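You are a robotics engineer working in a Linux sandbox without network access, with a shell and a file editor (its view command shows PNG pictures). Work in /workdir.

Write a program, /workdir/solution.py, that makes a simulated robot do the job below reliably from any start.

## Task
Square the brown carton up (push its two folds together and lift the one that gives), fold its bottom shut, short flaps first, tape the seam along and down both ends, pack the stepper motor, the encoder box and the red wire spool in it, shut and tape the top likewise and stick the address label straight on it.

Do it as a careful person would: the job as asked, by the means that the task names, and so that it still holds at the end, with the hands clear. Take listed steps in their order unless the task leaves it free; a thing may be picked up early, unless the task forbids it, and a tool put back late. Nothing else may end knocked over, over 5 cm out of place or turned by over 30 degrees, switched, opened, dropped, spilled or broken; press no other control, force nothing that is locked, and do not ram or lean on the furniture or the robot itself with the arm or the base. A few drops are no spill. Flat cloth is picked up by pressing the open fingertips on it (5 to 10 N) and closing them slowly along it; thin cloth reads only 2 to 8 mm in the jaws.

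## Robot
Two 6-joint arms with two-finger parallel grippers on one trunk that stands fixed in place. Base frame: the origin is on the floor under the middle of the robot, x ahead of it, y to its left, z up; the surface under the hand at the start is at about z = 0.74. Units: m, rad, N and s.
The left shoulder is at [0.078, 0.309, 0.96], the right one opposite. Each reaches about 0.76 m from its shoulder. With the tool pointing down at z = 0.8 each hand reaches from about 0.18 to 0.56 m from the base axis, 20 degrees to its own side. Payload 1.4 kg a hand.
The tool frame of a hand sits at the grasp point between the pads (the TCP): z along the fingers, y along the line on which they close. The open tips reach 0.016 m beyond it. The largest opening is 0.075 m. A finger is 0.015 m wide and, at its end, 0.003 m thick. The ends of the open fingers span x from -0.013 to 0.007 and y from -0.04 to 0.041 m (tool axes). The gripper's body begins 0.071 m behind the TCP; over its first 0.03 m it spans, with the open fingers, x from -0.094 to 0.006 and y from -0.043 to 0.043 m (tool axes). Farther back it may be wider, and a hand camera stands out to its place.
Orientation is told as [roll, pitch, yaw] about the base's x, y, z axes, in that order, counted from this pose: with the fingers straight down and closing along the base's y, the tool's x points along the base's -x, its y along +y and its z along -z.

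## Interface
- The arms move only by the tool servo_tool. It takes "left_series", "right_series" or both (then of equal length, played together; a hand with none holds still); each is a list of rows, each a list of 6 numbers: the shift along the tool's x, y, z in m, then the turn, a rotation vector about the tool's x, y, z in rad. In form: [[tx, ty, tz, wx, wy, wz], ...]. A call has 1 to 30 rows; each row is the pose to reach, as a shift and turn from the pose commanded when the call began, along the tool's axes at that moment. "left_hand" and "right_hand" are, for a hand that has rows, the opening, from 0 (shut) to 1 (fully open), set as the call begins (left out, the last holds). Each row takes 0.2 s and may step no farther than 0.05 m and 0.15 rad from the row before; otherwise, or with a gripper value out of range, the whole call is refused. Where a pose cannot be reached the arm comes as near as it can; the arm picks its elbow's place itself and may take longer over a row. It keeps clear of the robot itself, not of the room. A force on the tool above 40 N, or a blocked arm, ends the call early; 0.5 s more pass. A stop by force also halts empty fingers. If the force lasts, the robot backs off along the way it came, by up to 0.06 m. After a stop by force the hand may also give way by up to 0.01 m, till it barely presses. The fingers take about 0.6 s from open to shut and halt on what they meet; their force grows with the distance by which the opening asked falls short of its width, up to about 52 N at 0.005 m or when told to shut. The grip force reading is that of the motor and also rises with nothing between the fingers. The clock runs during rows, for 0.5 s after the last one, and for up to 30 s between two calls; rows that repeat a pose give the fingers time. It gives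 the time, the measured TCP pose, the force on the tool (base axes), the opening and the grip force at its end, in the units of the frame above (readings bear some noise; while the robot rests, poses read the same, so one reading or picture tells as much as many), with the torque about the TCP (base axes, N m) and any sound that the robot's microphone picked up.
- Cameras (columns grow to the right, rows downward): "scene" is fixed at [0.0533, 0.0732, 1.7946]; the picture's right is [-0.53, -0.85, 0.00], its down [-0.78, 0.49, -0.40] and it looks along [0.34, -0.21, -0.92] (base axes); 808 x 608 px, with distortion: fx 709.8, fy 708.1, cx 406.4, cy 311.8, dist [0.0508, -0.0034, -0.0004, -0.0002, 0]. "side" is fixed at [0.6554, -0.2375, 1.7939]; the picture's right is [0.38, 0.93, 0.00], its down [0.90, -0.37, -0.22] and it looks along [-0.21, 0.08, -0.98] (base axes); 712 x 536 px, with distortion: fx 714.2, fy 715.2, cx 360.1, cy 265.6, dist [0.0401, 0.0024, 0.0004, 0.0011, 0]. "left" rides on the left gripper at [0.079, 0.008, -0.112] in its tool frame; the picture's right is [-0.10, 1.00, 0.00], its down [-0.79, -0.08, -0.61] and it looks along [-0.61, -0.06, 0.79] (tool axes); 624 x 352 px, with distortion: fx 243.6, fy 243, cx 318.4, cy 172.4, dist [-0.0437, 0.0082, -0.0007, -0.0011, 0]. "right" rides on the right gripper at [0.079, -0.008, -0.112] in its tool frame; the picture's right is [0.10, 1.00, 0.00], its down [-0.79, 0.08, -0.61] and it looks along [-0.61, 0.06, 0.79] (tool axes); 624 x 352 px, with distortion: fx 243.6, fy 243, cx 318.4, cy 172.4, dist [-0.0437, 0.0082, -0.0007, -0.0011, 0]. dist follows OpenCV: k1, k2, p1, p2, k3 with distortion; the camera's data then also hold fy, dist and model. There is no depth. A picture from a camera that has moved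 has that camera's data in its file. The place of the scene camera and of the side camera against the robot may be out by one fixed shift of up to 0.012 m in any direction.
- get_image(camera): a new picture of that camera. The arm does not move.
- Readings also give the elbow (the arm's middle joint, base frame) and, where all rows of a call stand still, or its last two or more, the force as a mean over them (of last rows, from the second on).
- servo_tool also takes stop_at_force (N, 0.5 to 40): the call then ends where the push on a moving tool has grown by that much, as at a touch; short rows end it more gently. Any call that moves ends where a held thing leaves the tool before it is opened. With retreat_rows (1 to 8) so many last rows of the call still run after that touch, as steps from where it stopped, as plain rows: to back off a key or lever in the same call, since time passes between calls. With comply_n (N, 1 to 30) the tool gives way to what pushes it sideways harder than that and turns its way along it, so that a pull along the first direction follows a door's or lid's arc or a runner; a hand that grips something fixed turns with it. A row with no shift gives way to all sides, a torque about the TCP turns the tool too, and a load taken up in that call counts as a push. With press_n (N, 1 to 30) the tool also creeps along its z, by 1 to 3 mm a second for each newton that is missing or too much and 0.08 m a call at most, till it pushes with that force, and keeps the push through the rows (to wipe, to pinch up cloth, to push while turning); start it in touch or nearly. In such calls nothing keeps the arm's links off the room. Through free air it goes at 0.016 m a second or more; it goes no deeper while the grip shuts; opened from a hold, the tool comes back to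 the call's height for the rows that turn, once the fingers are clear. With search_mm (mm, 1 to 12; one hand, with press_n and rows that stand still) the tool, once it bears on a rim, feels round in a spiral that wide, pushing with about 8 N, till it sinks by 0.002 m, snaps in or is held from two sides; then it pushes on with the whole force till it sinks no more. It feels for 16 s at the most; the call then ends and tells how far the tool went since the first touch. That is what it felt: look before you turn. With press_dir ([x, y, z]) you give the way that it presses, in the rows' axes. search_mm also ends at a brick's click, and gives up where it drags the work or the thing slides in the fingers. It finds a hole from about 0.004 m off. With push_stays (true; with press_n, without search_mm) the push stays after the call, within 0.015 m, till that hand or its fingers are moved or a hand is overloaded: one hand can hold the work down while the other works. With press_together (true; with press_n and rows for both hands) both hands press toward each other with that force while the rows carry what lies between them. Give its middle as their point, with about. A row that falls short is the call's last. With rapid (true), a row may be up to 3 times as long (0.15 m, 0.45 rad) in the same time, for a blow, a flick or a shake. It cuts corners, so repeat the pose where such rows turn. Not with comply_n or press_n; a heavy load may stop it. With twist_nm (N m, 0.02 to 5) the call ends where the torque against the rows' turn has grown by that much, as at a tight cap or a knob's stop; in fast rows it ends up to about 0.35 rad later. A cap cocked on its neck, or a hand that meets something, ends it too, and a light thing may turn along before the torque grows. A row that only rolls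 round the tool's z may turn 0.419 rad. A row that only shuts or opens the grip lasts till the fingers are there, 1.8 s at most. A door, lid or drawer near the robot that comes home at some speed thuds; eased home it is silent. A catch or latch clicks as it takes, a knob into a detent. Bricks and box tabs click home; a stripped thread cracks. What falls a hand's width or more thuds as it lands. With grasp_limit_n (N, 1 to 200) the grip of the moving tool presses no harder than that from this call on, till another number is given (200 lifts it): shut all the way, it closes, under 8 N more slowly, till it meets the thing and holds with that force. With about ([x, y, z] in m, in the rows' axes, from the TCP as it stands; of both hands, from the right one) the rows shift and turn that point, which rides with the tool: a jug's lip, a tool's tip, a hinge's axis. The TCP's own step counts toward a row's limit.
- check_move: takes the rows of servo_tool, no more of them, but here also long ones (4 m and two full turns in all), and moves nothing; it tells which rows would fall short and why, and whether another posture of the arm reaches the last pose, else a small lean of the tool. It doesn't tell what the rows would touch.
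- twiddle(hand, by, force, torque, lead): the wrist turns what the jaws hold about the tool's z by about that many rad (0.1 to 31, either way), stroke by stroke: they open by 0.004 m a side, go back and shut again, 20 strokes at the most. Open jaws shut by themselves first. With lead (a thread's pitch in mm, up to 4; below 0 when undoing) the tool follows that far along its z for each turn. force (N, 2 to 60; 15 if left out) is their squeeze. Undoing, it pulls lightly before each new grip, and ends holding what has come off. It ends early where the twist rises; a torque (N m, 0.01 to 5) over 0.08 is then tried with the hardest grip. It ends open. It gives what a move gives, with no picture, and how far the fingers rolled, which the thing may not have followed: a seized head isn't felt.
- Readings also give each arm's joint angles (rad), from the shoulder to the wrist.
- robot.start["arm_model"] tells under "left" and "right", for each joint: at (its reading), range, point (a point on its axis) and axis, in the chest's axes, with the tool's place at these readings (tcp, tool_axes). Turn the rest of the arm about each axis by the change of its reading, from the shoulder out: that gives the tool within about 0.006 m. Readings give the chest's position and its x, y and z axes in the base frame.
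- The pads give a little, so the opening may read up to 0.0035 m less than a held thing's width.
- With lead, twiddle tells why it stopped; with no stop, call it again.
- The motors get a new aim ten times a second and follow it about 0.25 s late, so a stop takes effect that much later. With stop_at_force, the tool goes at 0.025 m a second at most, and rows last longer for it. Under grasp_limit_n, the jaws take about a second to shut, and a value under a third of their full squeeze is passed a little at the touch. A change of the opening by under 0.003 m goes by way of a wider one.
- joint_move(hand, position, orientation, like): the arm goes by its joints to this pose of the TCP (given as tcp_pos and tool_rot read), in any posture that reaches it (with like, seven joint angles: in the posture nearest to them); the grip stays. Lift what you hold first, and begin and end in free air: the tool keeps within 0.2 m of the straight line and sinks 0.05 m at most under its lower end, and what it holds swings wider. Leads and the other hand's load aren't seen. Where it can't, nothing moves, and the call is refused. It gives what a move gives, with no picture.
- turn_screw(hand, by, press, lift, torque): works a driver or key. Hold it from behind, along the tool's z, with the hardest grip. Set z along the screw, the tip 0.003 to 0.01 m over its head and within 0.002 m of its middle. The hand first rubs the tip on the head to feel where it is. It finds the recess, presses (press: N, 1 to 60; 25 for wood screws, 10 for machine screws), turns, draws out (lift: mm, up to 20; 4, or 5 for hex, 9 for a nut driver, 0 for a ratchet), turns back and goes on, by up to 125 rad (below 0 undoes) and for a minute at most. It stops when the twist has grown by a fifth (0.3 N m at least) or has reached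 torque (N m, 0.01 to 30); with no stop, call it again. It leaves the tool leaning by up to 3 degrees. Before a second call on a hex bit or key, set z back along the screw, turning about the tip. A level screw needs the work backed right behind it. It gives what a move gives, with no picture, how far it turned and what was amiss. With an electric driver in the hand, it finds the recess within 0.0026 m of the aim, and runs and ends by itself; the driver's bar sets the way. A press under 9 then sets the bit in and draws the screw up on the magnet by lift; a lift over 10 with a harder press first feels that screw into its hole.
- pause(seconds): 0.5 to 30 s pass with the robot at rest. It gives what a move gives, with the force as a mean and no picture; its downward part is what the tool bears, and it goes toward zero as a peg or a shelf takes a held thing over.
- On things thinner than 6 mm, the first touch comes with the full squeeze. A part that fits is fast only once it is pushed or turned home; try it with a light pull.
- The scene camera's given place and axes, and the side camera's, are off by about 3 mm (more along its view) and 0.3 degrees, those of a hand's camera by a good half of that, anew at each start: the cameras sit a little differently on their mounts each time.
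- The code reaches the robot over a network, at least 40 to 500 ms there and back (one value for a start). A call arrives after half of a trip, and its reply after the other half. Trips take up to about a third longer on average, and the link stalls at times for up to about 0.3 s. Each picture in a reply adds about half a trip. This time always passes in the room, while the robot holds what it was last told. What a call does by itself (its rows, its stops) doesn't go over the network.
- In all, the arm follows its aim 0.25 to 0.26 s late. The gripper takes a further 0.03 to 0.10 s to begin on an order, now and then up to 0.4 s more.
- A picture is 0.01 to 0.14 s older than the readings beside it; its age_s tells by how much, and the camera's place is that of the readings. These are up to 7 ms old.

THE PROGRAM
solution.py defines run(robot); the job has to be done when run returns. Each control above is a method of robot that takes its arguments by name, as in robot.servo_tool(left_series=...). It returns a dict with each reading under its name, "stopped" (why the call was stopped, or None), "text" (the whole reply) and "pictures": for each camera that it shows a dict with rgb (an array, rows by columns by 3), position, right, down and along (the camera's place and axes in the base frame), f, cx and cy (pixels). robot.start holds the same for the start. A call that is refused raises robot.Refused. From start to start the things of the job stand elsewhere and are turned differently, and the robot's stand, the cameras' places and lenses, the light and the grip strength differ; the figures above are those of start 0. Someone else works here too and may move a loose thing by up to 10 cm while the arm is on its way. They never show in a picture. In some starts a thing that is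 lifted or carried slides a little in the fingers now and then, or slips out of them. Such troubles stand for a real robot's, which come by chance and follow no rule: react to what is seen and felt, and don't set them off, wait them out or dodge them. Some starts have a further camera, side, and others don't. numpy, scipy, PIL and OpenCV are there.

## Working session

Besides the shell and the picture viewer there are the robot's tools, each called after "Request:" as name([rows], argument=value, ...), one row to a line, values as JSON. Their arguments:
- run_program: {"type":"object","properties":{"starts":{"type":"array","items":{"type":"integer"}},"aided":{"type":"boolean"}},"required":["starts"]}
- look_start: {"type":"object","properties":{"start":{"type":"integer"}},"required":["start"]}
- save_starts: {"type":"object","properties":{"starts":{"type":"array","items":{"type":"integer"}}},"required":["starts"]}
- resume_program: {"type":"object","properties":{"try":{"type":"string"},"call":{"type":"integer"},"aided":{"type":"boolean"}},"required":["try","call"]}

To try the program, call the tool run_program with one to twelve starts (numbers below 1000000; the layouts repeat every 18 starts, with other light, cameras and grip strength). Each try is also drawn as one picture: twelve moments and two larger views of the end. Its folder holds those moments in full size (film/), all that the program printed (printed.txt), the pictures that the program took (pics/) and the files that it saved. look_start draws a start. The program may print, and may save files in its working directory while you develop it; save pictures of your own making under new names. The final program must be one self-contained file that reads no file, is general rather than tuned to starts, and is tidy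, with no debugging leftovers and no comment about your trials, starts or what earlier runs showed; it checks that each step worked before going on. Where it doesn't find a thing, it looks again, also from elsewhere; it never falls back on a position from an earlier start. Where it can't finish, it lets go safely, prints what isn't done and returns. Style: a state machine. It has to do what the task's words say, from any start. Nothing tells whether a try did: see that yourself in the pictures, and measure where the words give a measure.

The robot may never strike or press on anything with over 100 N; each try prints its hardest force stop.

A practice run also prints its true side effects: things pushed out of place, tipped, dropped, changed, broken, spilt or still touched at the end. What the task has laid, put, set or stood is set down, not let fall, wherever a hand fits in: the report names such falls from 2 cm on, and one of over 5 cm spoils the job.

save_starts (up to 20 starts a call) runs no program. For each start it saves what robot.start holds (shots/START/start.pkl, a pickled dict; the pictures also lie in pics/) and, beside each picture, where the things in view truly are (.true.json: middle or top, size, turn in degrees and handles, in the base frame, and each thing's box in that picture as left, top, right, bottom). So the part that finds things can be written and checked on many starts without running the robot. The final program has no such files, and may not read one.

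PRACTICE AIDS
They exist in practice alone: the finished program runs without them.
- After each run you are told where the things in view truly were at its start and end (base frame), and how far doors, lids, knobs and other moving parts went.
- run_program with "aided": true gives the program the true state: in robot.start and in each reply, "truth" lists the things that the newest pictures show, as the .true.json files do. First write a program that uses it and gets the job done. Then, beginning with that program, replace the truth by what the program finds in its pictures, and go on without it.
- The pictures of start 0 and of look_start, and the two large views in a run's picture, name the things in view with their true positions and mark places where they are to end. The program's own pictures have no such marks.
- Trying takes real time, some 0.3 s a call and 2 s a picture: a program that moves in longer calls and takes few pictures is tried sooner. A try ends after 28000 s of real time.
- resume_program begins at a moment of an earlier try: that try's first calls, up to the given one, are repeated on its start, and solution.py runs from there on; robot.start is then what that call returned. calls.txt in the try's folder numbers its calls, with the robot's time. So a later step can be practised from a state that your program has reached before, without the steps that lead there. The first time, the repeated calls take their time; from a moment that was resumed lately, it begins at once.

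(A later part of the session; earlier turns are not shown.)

View /workdir/v/a.png

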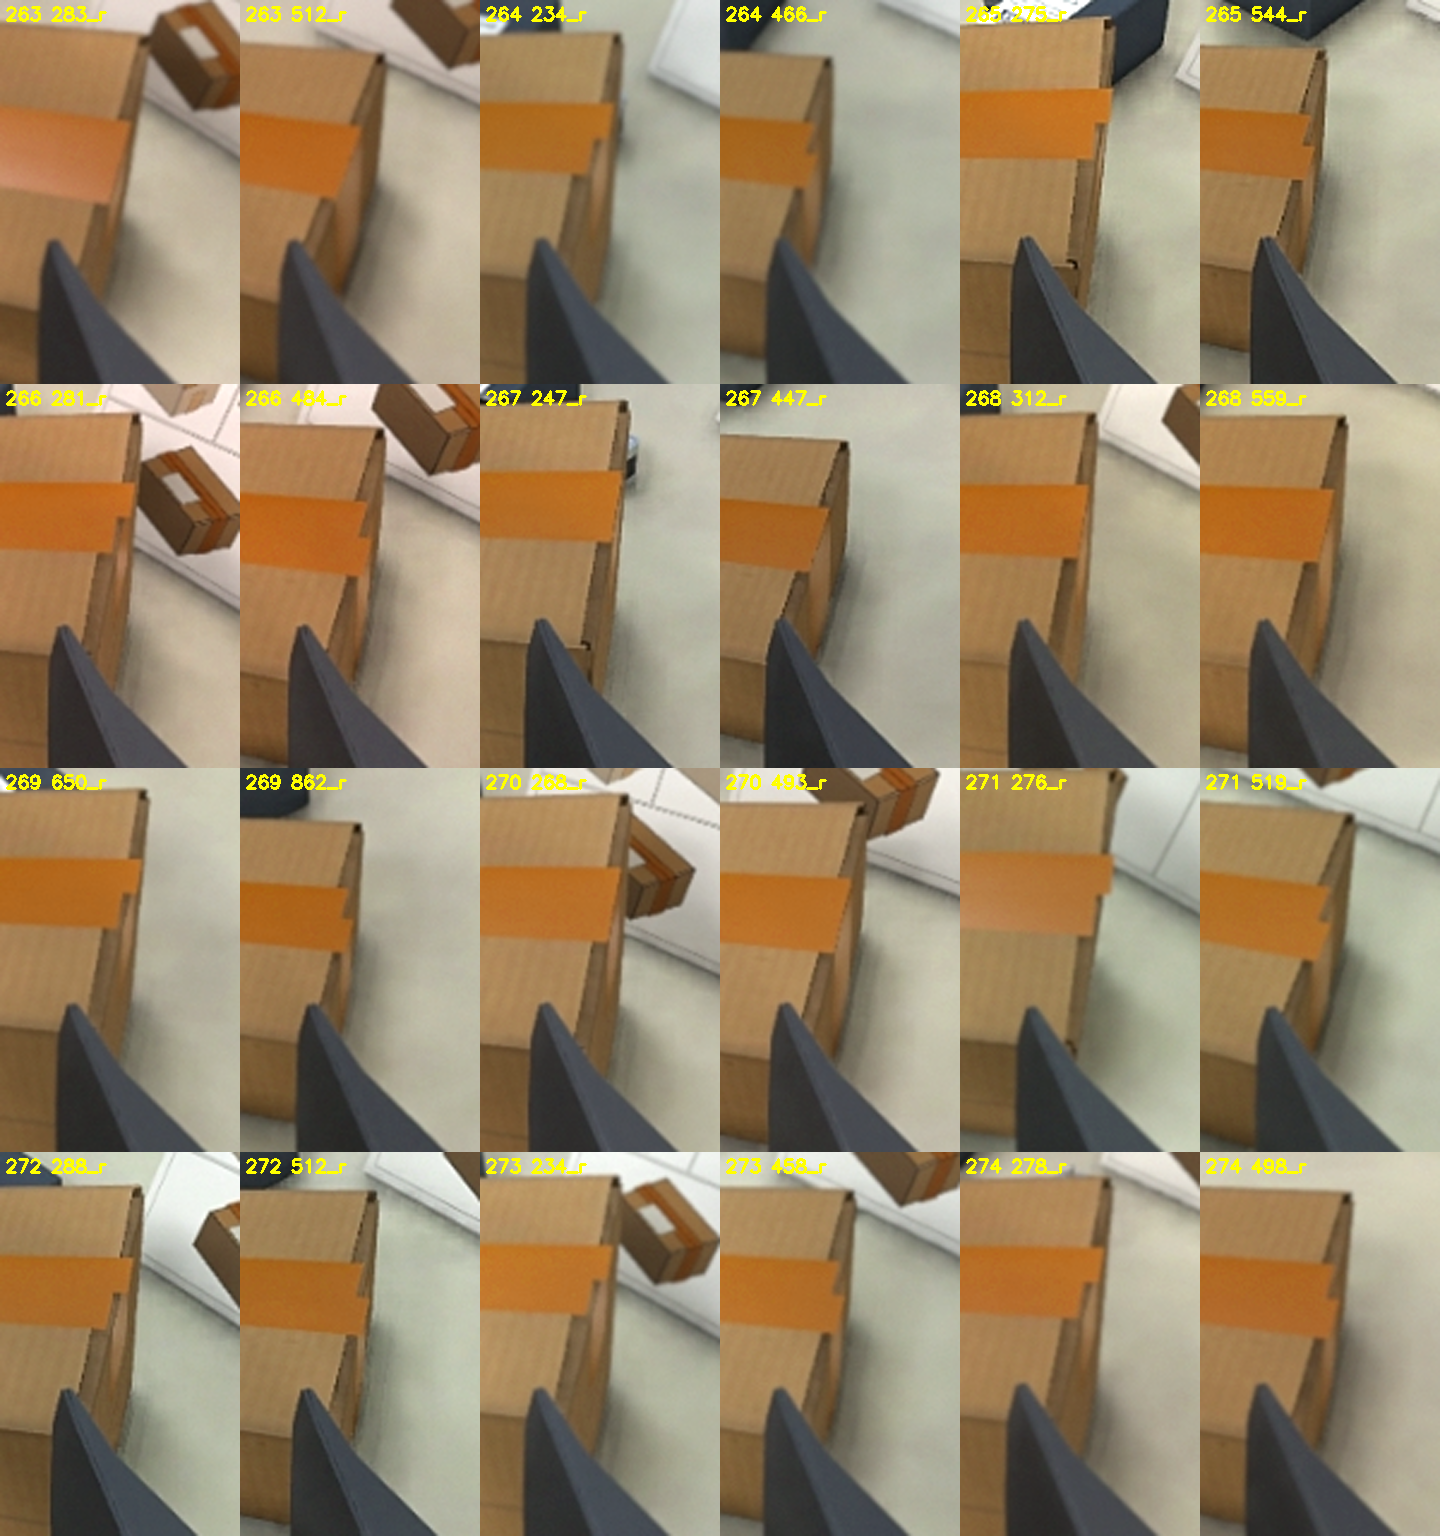

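View /workdir/v/b.png

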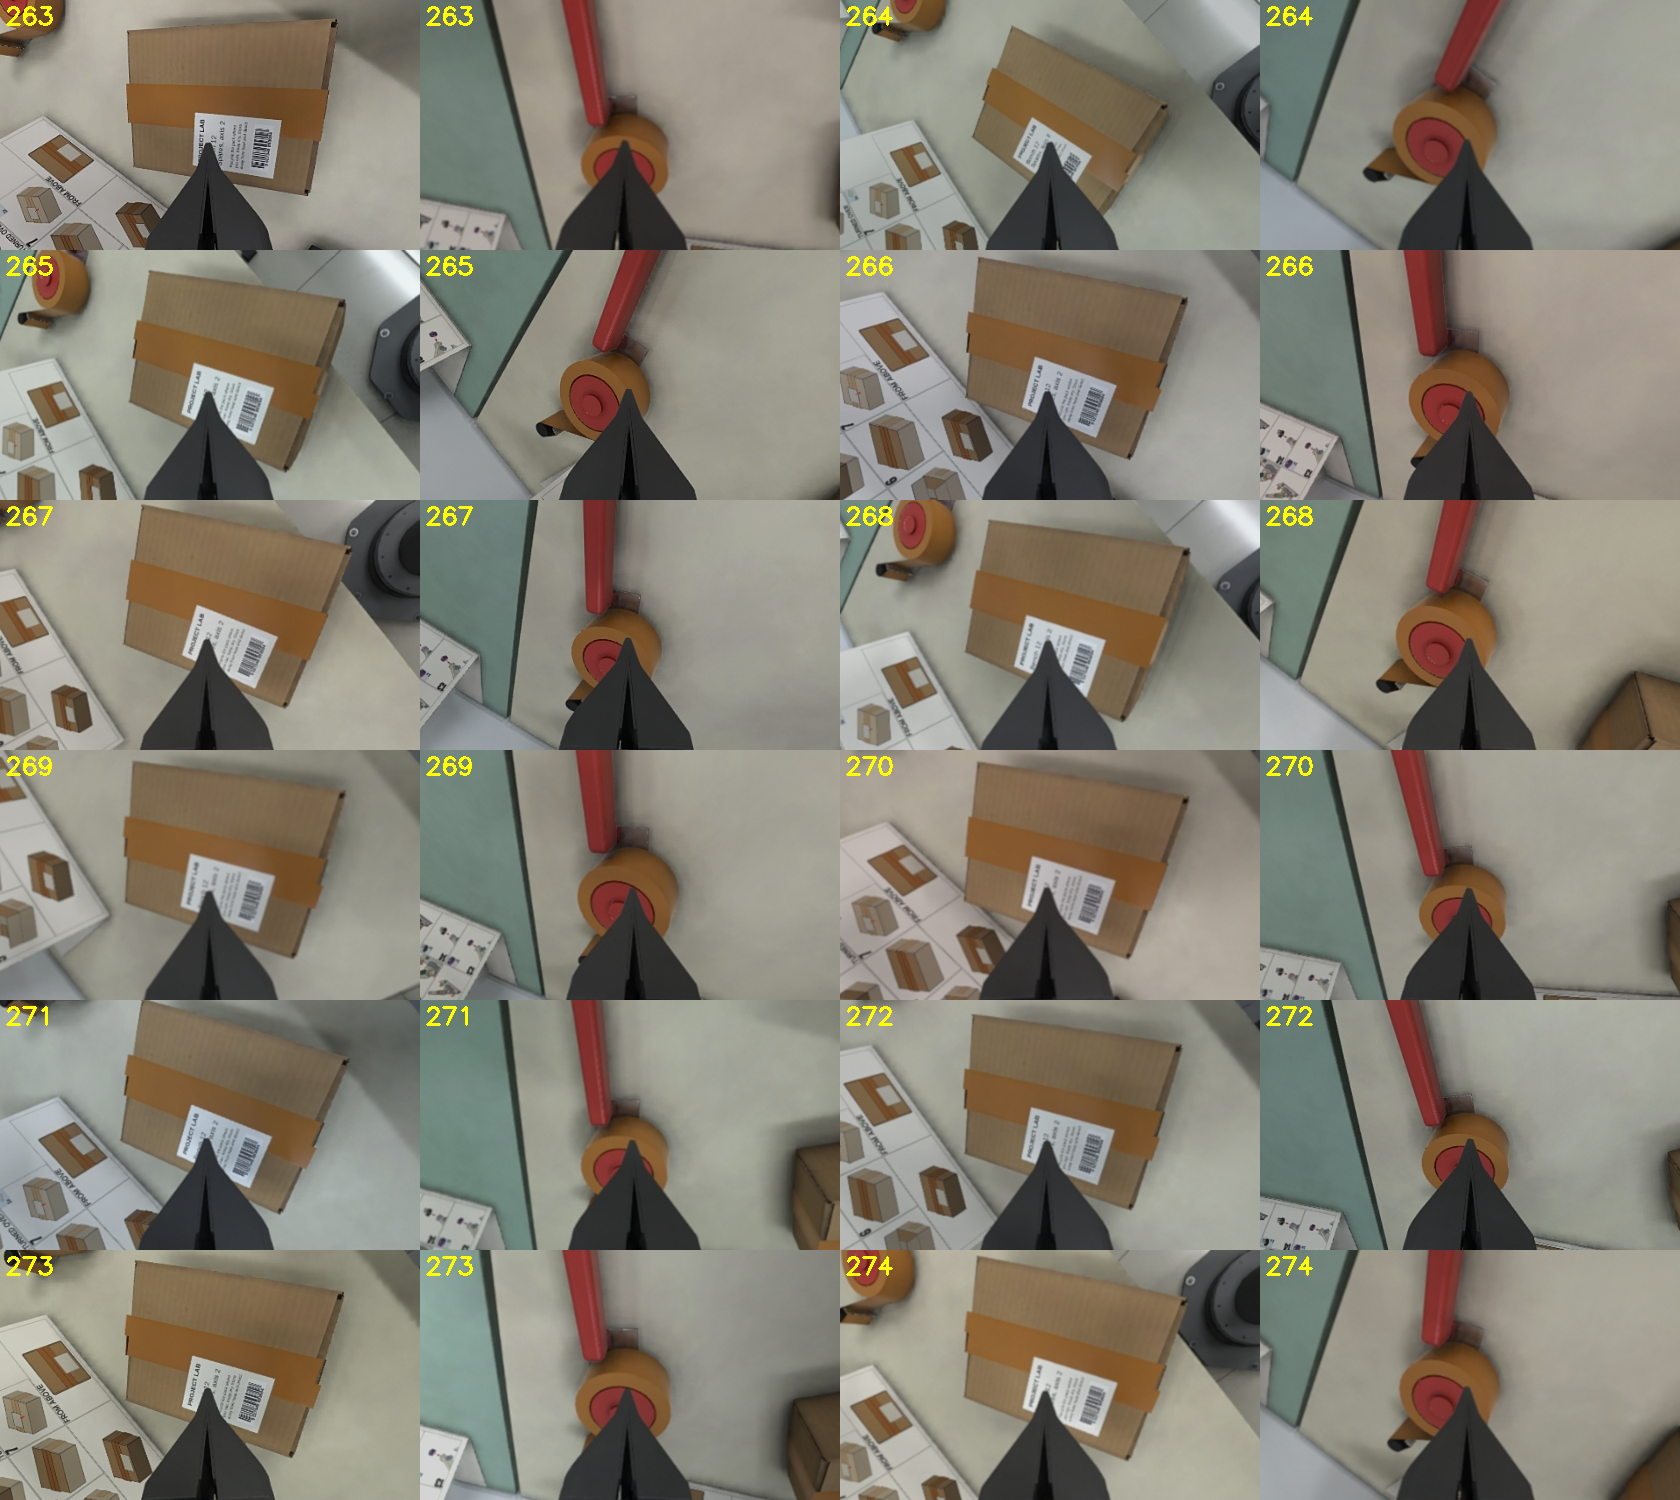

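```bash
cd /workdir && cat > tools/far2.py <<'E'
import cv2,sys,numpy as np,glob
rows=[]
for s,(a,b) in {'263':(284,469),'265':(276,442),'267':(248,403),'271':(277,475)}.items():
    fs=[f for f in sorted(glob.glob('runs/066_start%s/pics/*right.png'%s)) if a<int(f.split('/')[-1][:3])<b]
    pick=fs[:4]+fs[-6:]
    ims=[]
    for f in pick:
        i=cv2.imread(f)[:250,170:510].astype(np.float32); i=np.uint8(np.clip(i*125/i.mean(),0,255))
        ims.append(cv2.putText(i.copy(),s+' '+f.split('/')[-1][:5],(5,20),0,.6,(0,255,255),2))
    rows+= [np.hstack(ims[:5]),np.hstack(ims[5:])]
cv2.imwrite('v/a.png',np.vstack(rows))
fs=[f for f in sorted(glob.glob('runs/066_start269/pics/*left.png')) if 95<int(f.split('/')[-1][:3])<540]
ims=[cv2.putText(cv2.resize(cv2.imread(f),None,fx=.5,fy=.5),f.split('/')[-1][:5],(5,20),0,.6,(0,255,255),2) for f in fs]
ims+=[ims[0]*0]*(-len(ims)%5)
cv2.imwrite('v/b.png',np.vstack([np.hstack(ims[i:i+5]) for i in range(0,len(ims),5)]))
E
python3 tools/far2.py; grep -n "def make_room" -A60 solution.py | cut -c1-170
```

```text
1449:    def make_room(self):
1450-        name = min(ITEMS, key=self.spare_room)
1451-        if self.spare_room(name) > 0.04:
1452-            return 'align'
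1453-        if not self.sight_item(name):
1454-            raise Trouble('the %s is not to be seen' % name)
1455-        self.clear_away(name)
1456-        return 'make_room'
1457-
1458-    def clear_away(self, name):
1459-        """Sets an item aside; where its neighbours leave the fingers no room, one of them instead."""
1460-        loose = sorted((item for item in ITEMS if item in self.places), key=lambda item: norm((self.places[item] - self.places[name])[:2]))
1461-        close = [item for item in loose if norm((self.places[item] - self.places[name])[:2]) < 0.1]
1462-        if not any(self.set_aside(item, 0.35) for item in close):
1463-            self.give_room(name)
1464-            self.set_aside(name, -1)
1465-
1466-    def give_room(self, name):
1467-        """Slides the carton away from an item that has come to lie close beside it."""
1468-        def apart(carton, but):
1469-            points = np.concatenate(solids(carton.boxes()))
1470-            return distances(points * [1, 1, 0] + (TABLE + 0.02) * EZ, but).min()
1471-        item, others = boxes_of(name, self.places[name]), self.boxes([CARTON, name])
1472-        if self.carton and apart(self.carton, item) < 0.04:
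1473-            steps = [V(x, y, 0) for x in (0, -0.04, -0.075, 0.04) for y in (0, -0.04, 0.04, -0.08, 0.08)]
1474-            moved = [self.carton.changed(place=self.carton.numbers[:3] + step) for step in steps]
1475-            moved = [carton for carton in moved if carton.numbers[0] > self.front + 0.07 and apart(carton, others) > 0.01]
1476-            moved.sort(key=lambda carton: -min(apart(carton, item), 0.07))
1477-            if any(self.carry(STANDING, carton.numbers[:3]) for carton in moved[:5]):
1478-                self.examine()
1479-                self.sight_item(name)
1480-
1481-    def set_aside(self, name, least):
1482-        """Puts an item on a free spot out of the carton's way, where the right hand can take it."""
1483-        reach = {side: np.linalg.norm(MAP - self.bot.arm[side].base[:2], axis=-1) for side in SIDES}
1484-        room = self.wanted_room()
1485-        cost = reach['right'] + 6 * np.maximum(0.06 - room, 0) + 3 * (room < 0.046) + 5 * (reach['left'] > 0.57)
1486-        cost += np.interp(MAP[..., 0] - self.bot.berth, (0.226, 0.229, 0.255), (5, 0.08, 0))
1487-        cost += sum(weight * ~self.free_cells(margin, [name]) for margin, weight in ((0.03, 5), (0.042, 0.3), (0.055, 0.12), (0.07, 0.04)))
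1488-        places = []
1489-        for _ in range(8):
1490-            spot = MAP.reshape(-1, 2)[cost.argmin()]
1491-            if not places or cost.min() < 3:
1492-                places += [V(*spot, rad(yaw)) for yaw in range(0, ALIKE[name], 15)]
1493-            cost += cells_near(spot, 0.035)
1494-        ready = Carton(STANDING, True, np.r_[self.work_spot(), 0, np.radians(FLARED)])
1495-        endings, boxes = self.endings('right', name, self.slots(name, ready)), self.obstacles(None, [name, FLAT, CARTON]) + ready.boxes()
1496-        marks = V(*[self.choose_grasp('right', name, place, endings, boxes, 360 // ALIKE[name]).mark for place in places])
1497-        goals = np.array([on_table(*place) for place in places])
1498-        return self.shift(name, Goals(goals, np.minimum(marks + 0.7 - marks.max(), 0.7) * 2 - 0.7, self.obstacles(None, [name])), least)
1499-
1500-    def slots(self, name, carton):
1501-        """Where in the carton an item may go: the first two at the ends, the last between them."""
1502-        floor, half = carton.floor(), KINDS[name].parts[0][1]
1503-        inside = carton.boxes() + [box(floor @ P @ T, *size) for item, P in self.packed.items() for T, size in KINDS[item].parts]
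1504-        yaws, room = ((0,), 0.02) if name == SPOOL else (range(-20, 21, 10), 0.007)
1505-        girth = drum(frame([0, 0, 0.025]), half[0], 0) if name == SPOOL else solid(frame([0, 0, 0.025]), *half[:2], 0)
1506-        end, middle, options = LONG - half[0] - room - 0.002, (0, 0.008, 0.016, 0.024), []
1507-        for xs in {MOTOR: ([end], [-end], middle), ENCODER: ([-end], [end], middle), SPOOL: (middle, [end], [-end])}[name]:
1508-            goals = np.array([floor @ frame([x, y, 0], Rz(rad(yaw))) for x in xs for y in (0, -0.012, 0.012) for yaw in yaws])
1509-            options.append((goals, V(*[distances(apply(goal, girth), inside).min() / room for goal in goals])))
```

View /workdir/v/a.png

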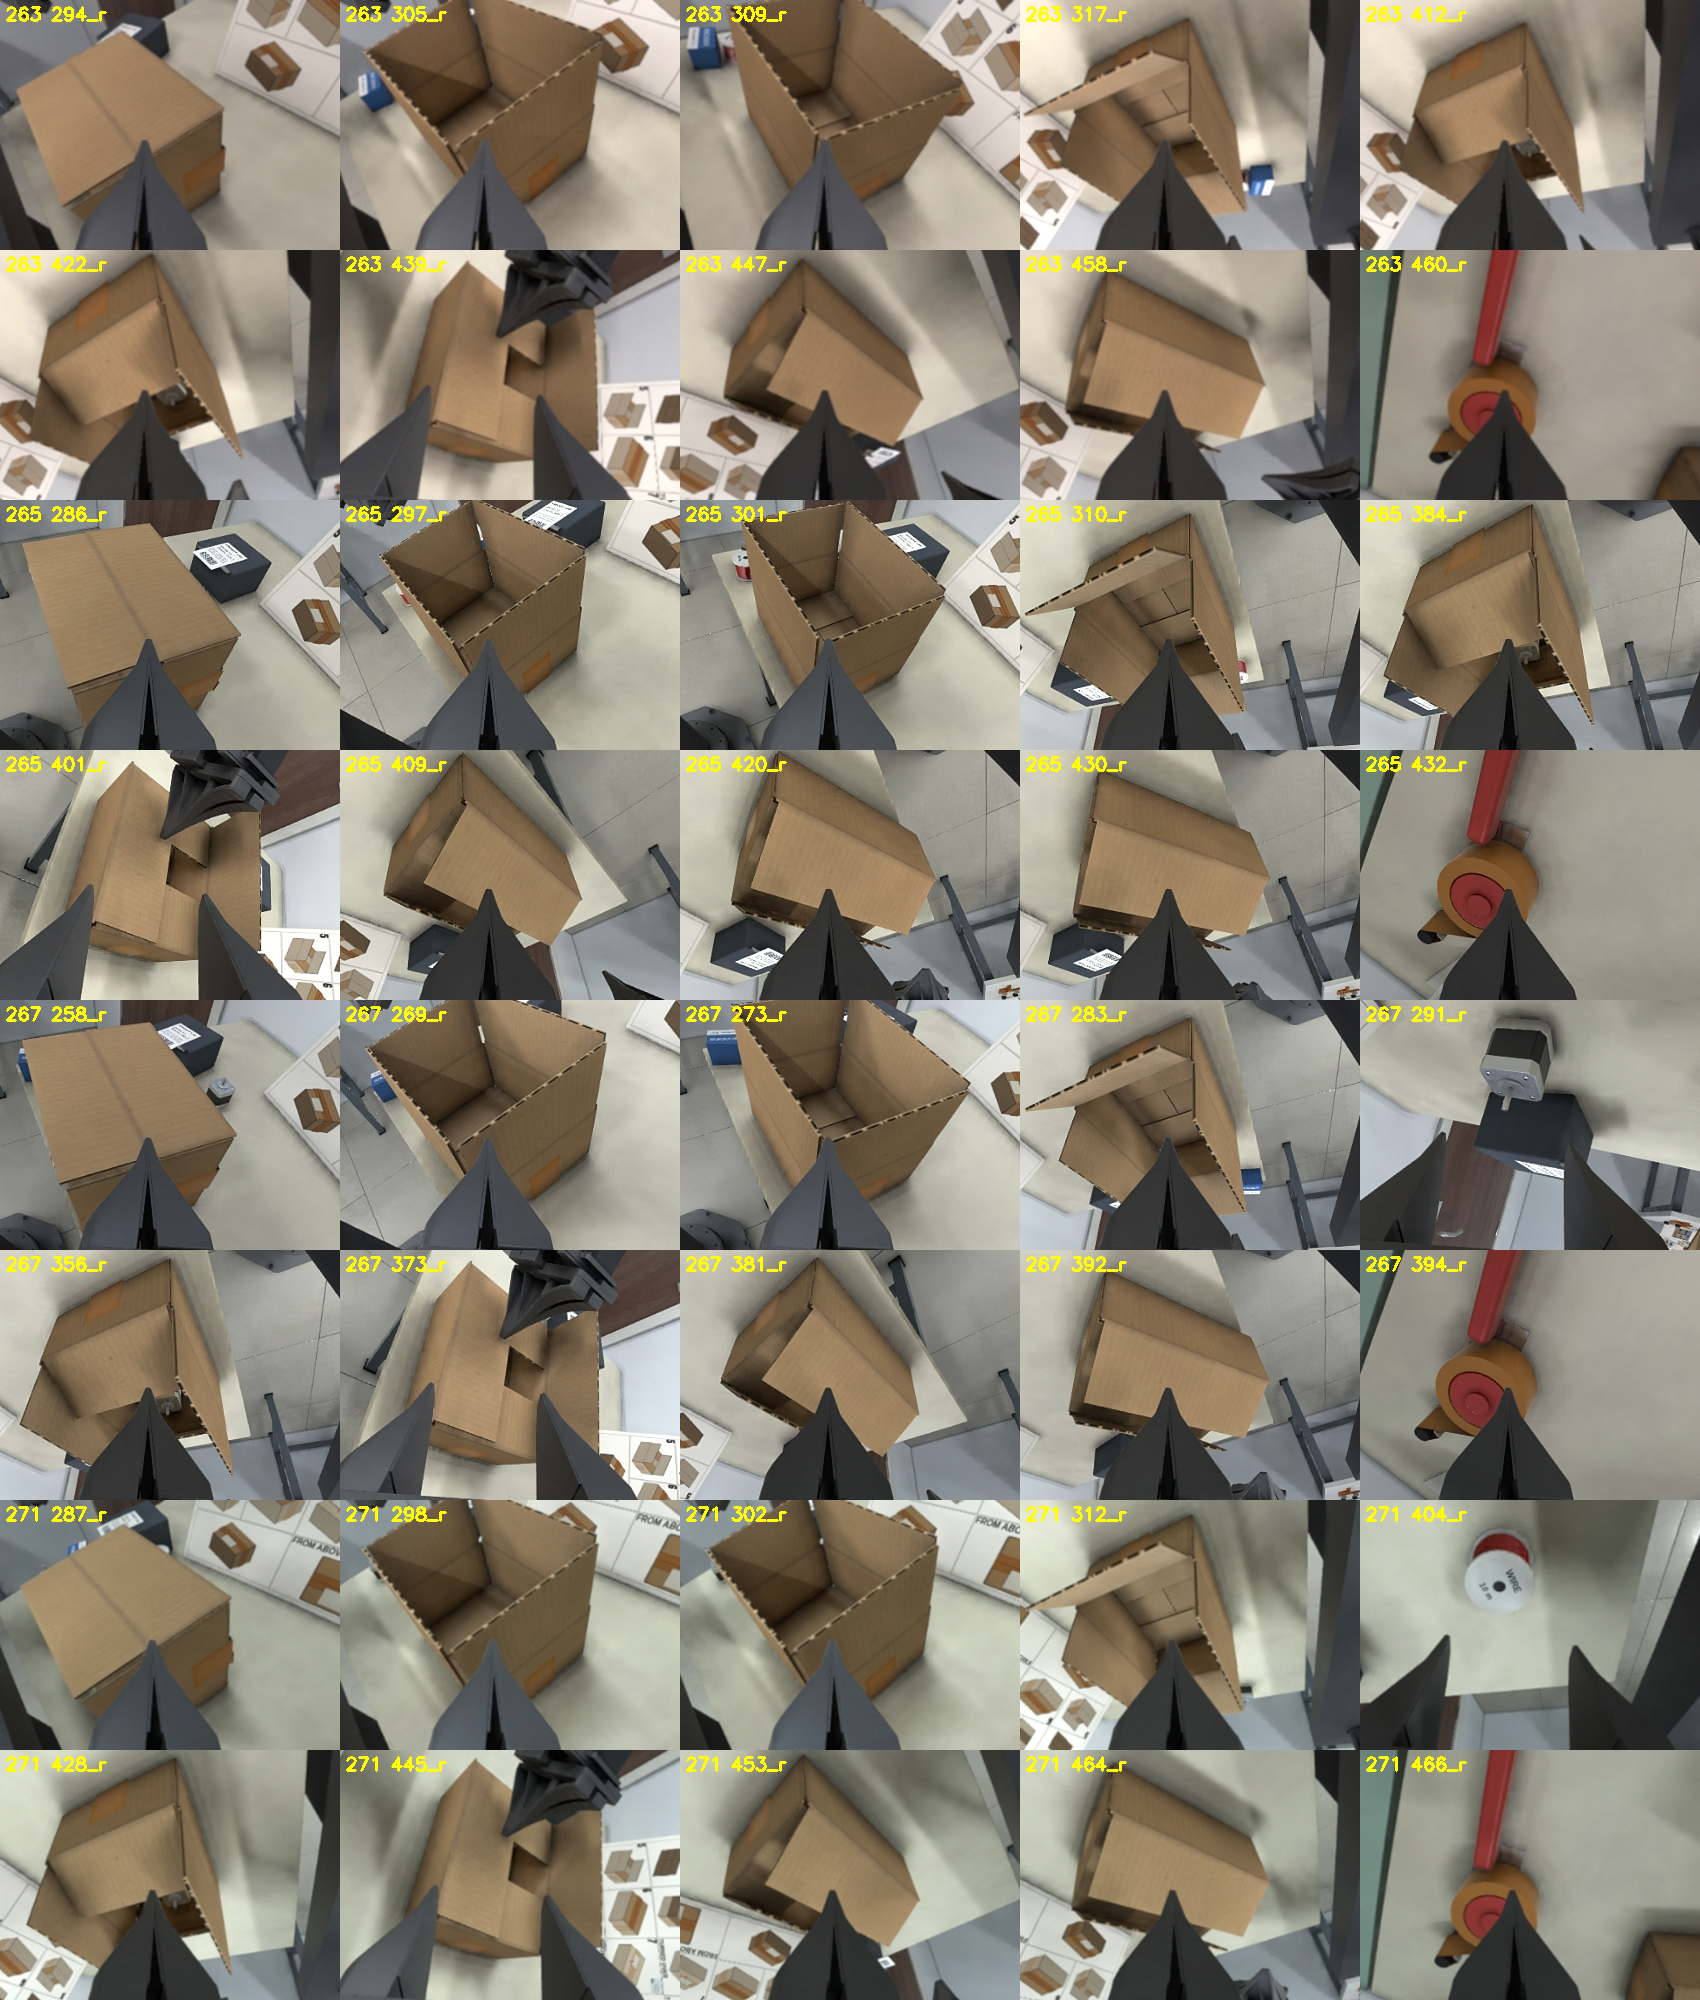

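View /workdir/v/b.png

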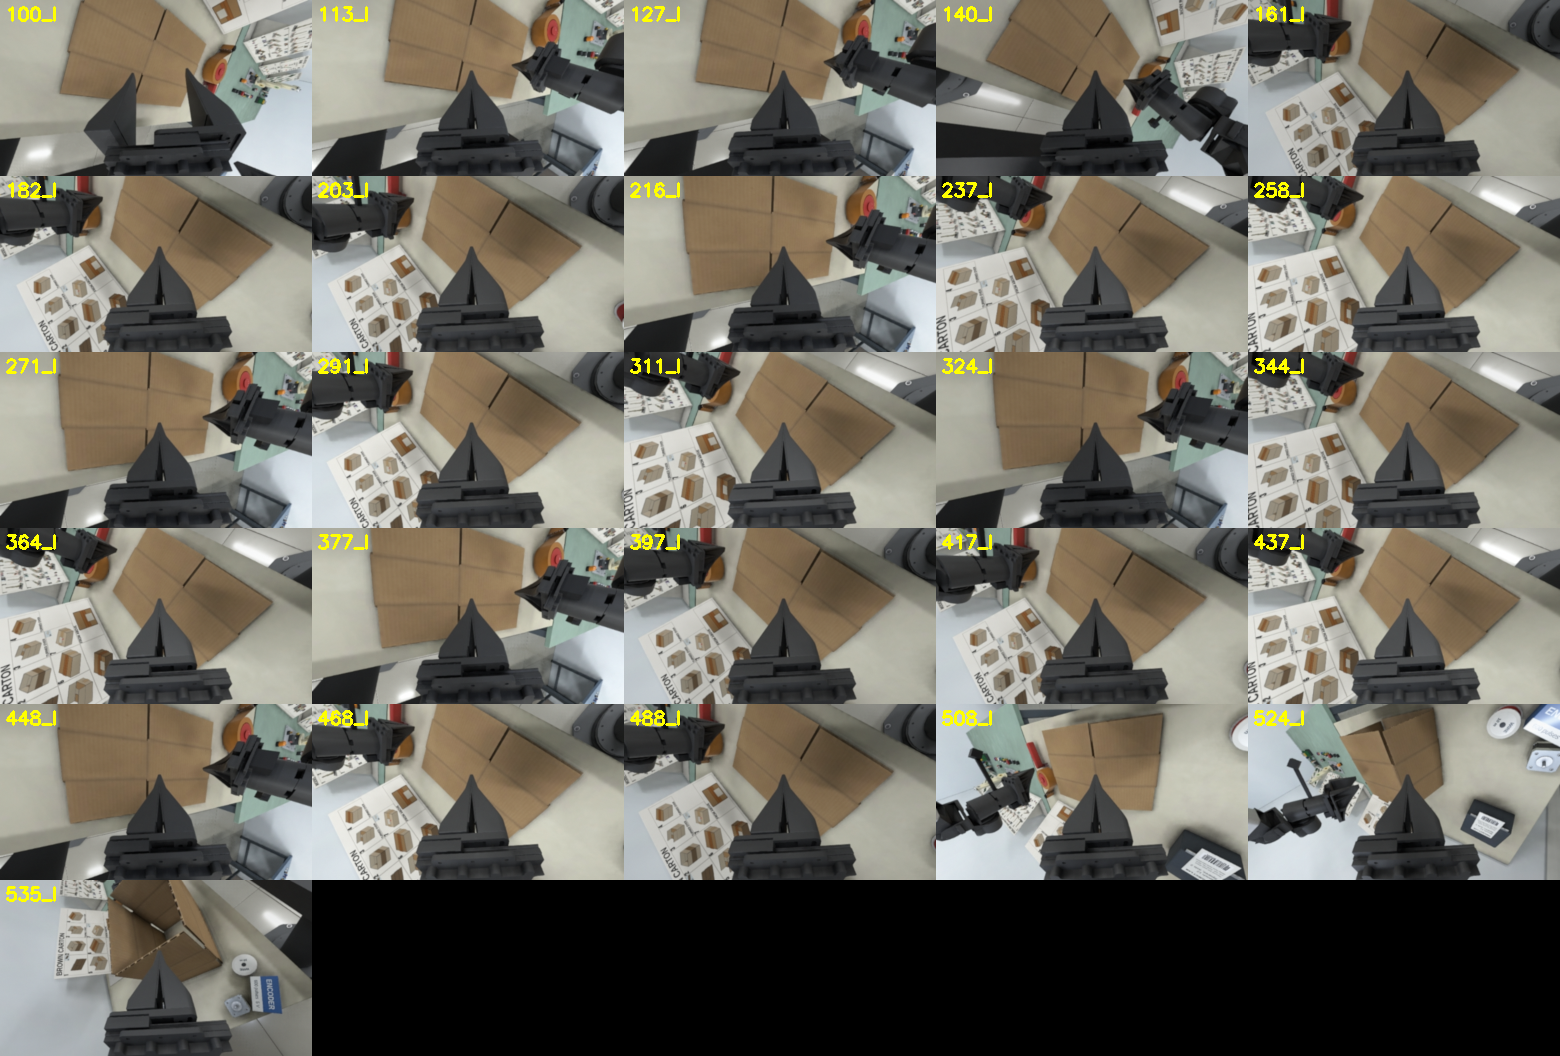

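```bash
cd /workdir && grep -n "^    def \|^def \|^class " solution.py | sed -n '1,400p' | awk -F'[ (:]+' '{printf "%s:%s ", $1, ($2=="def"||$2=="class")?$3:$2}' | fold -w 200; echo; grep -n "def align" solution.py; ls src
```

```text
36:V 40:norm 44:unit 48:wrap 52:rot 56:rotvec 60:about 68:Rx 72:Ry 76:Rz 80:frame 86:inv 90:apply 94:shifted 98:heading 102:level 106:axes_zy 112:tilted 117:tip_at 121:tip_of 125:on_table 129:between 
134:gap 138:Arm 143:__init__ 161:angles 164:joints 174:pose 179:solve 201:slips 217:within 220:loaded 232:Trouble 236:Bot 239:__init__ 248:reading 252:read_angles 255:offset 258:angles 262:pose 265:ai
m 269:lag 272:opening 276:fill 282:play 311:send 334:listen 339:retune 349:move 357:swing 373:grip 376:settle 392:box 401:distances 413:orientations 420:Limb 423:__init__ 432:balls 440:body 444:cleara
nce 447:rate 457:chain 469:route 507:edges 511:solid 516:solids 520:drum 526:own_hand 533:sample 538:View 541:__init__ 553:balance 560:project 564:pull 570:hull 579:mask 586:hide 589:hide_balls 594:ou
tline 617:borders 634:Eyes 642:__init__ 650:slot 653:shoot 671:place 679:fit 723:learn 730:balance 742:vantage 753:like_card 757:like_brown 761:like_table 765:like_red 769:like_tape 774:like_blue 778:
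like_dark 782:like_thing 787:like_paper 791:like_print 802:cells_near 806:overhead 818:search 837:table_edges 842:end 861:part 887:boxes_of 891:outline_of 906:model_of 910:clear_of 915:refine 921:with
out 929:item_within 936:find_items 961:find_gun 965:guess 970:fit 979:stays_left 981:slits 988:take_stock 990:find 1023:Carton 1028:changed 1034:slack 1038:folded 1042:leaning 1047:turned 1052:walls 1
058:panels 1069:grounded 1074:pose 1077:rim 1080:lid 1083:floor 1086:hinge 1090:boxes 1094:model 1104:Bench 1107:__init__ 1113:limb 1117:boxes 1122:obstacles 1127:travel 1138:park 1144:look 1158:shoot
 1161:overview 1174:free_cells 1181:locate 1194:accept 1202:sight 1211:sight_item 1225:examine 1249:flaps_may_be 1253:top_colours 1265:stance_seen 1274:seam_taped 1285:fallen_in 1313:grasps 1327:place
_of 1331:load_of 1337:gun_at 1343:label_spot 1348:label_way 1361:Job 1364:__init__ 1370:work 1374:step 1387:recover 1409:give_up 1420:survey 1425:flat_spot 1432:work_spot 1435:wanted_room 1446:spare_r
oom 1449:make_room 1458:clear_away 1466:give_room 1481:set_aside 1500:slots 1513:endings 1525:choose_grasp 1538:shift 1557:raised 1564:find_from_above 1577:take 1594:grip_squarely 1607:put 1628:let_go
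 1633:align 1664:both_to 1675:backstop 1680:touch_table 1690:raise_fold 1729:both 1732:square_up 1773:end_grasp 1787:carry 1818:bring 1828:stand_up 1849:on_short_flap 1857:fold_short 1881:spread 1907:
on_lid 1912:fold_long 1950:fold_far 1972:turn 1979:at_gun 1984:sight_gun 1991:take_gun 2000:tape 2066:beside_seam 2080:return_gun 2084:fetch_gun 2101:tip_gun 2109:drag_gun 2115:stroke_gun 2126:restore
_gun 2137:check_seam 2150:lay_gun 2155:flare 2172:pack 2196:label_grasp 2204:take_label 2233:pinch 2238:on_label 2245:pin_label 2252:stick_label 2280:press_label 2295:check_label 2308:tidy 2318:best 2
326:run 
1633:    def align(self):
base0.py
bot.py
carton.py
dev.py
find.py
job.py
kin.py
plan.py
see.py
```

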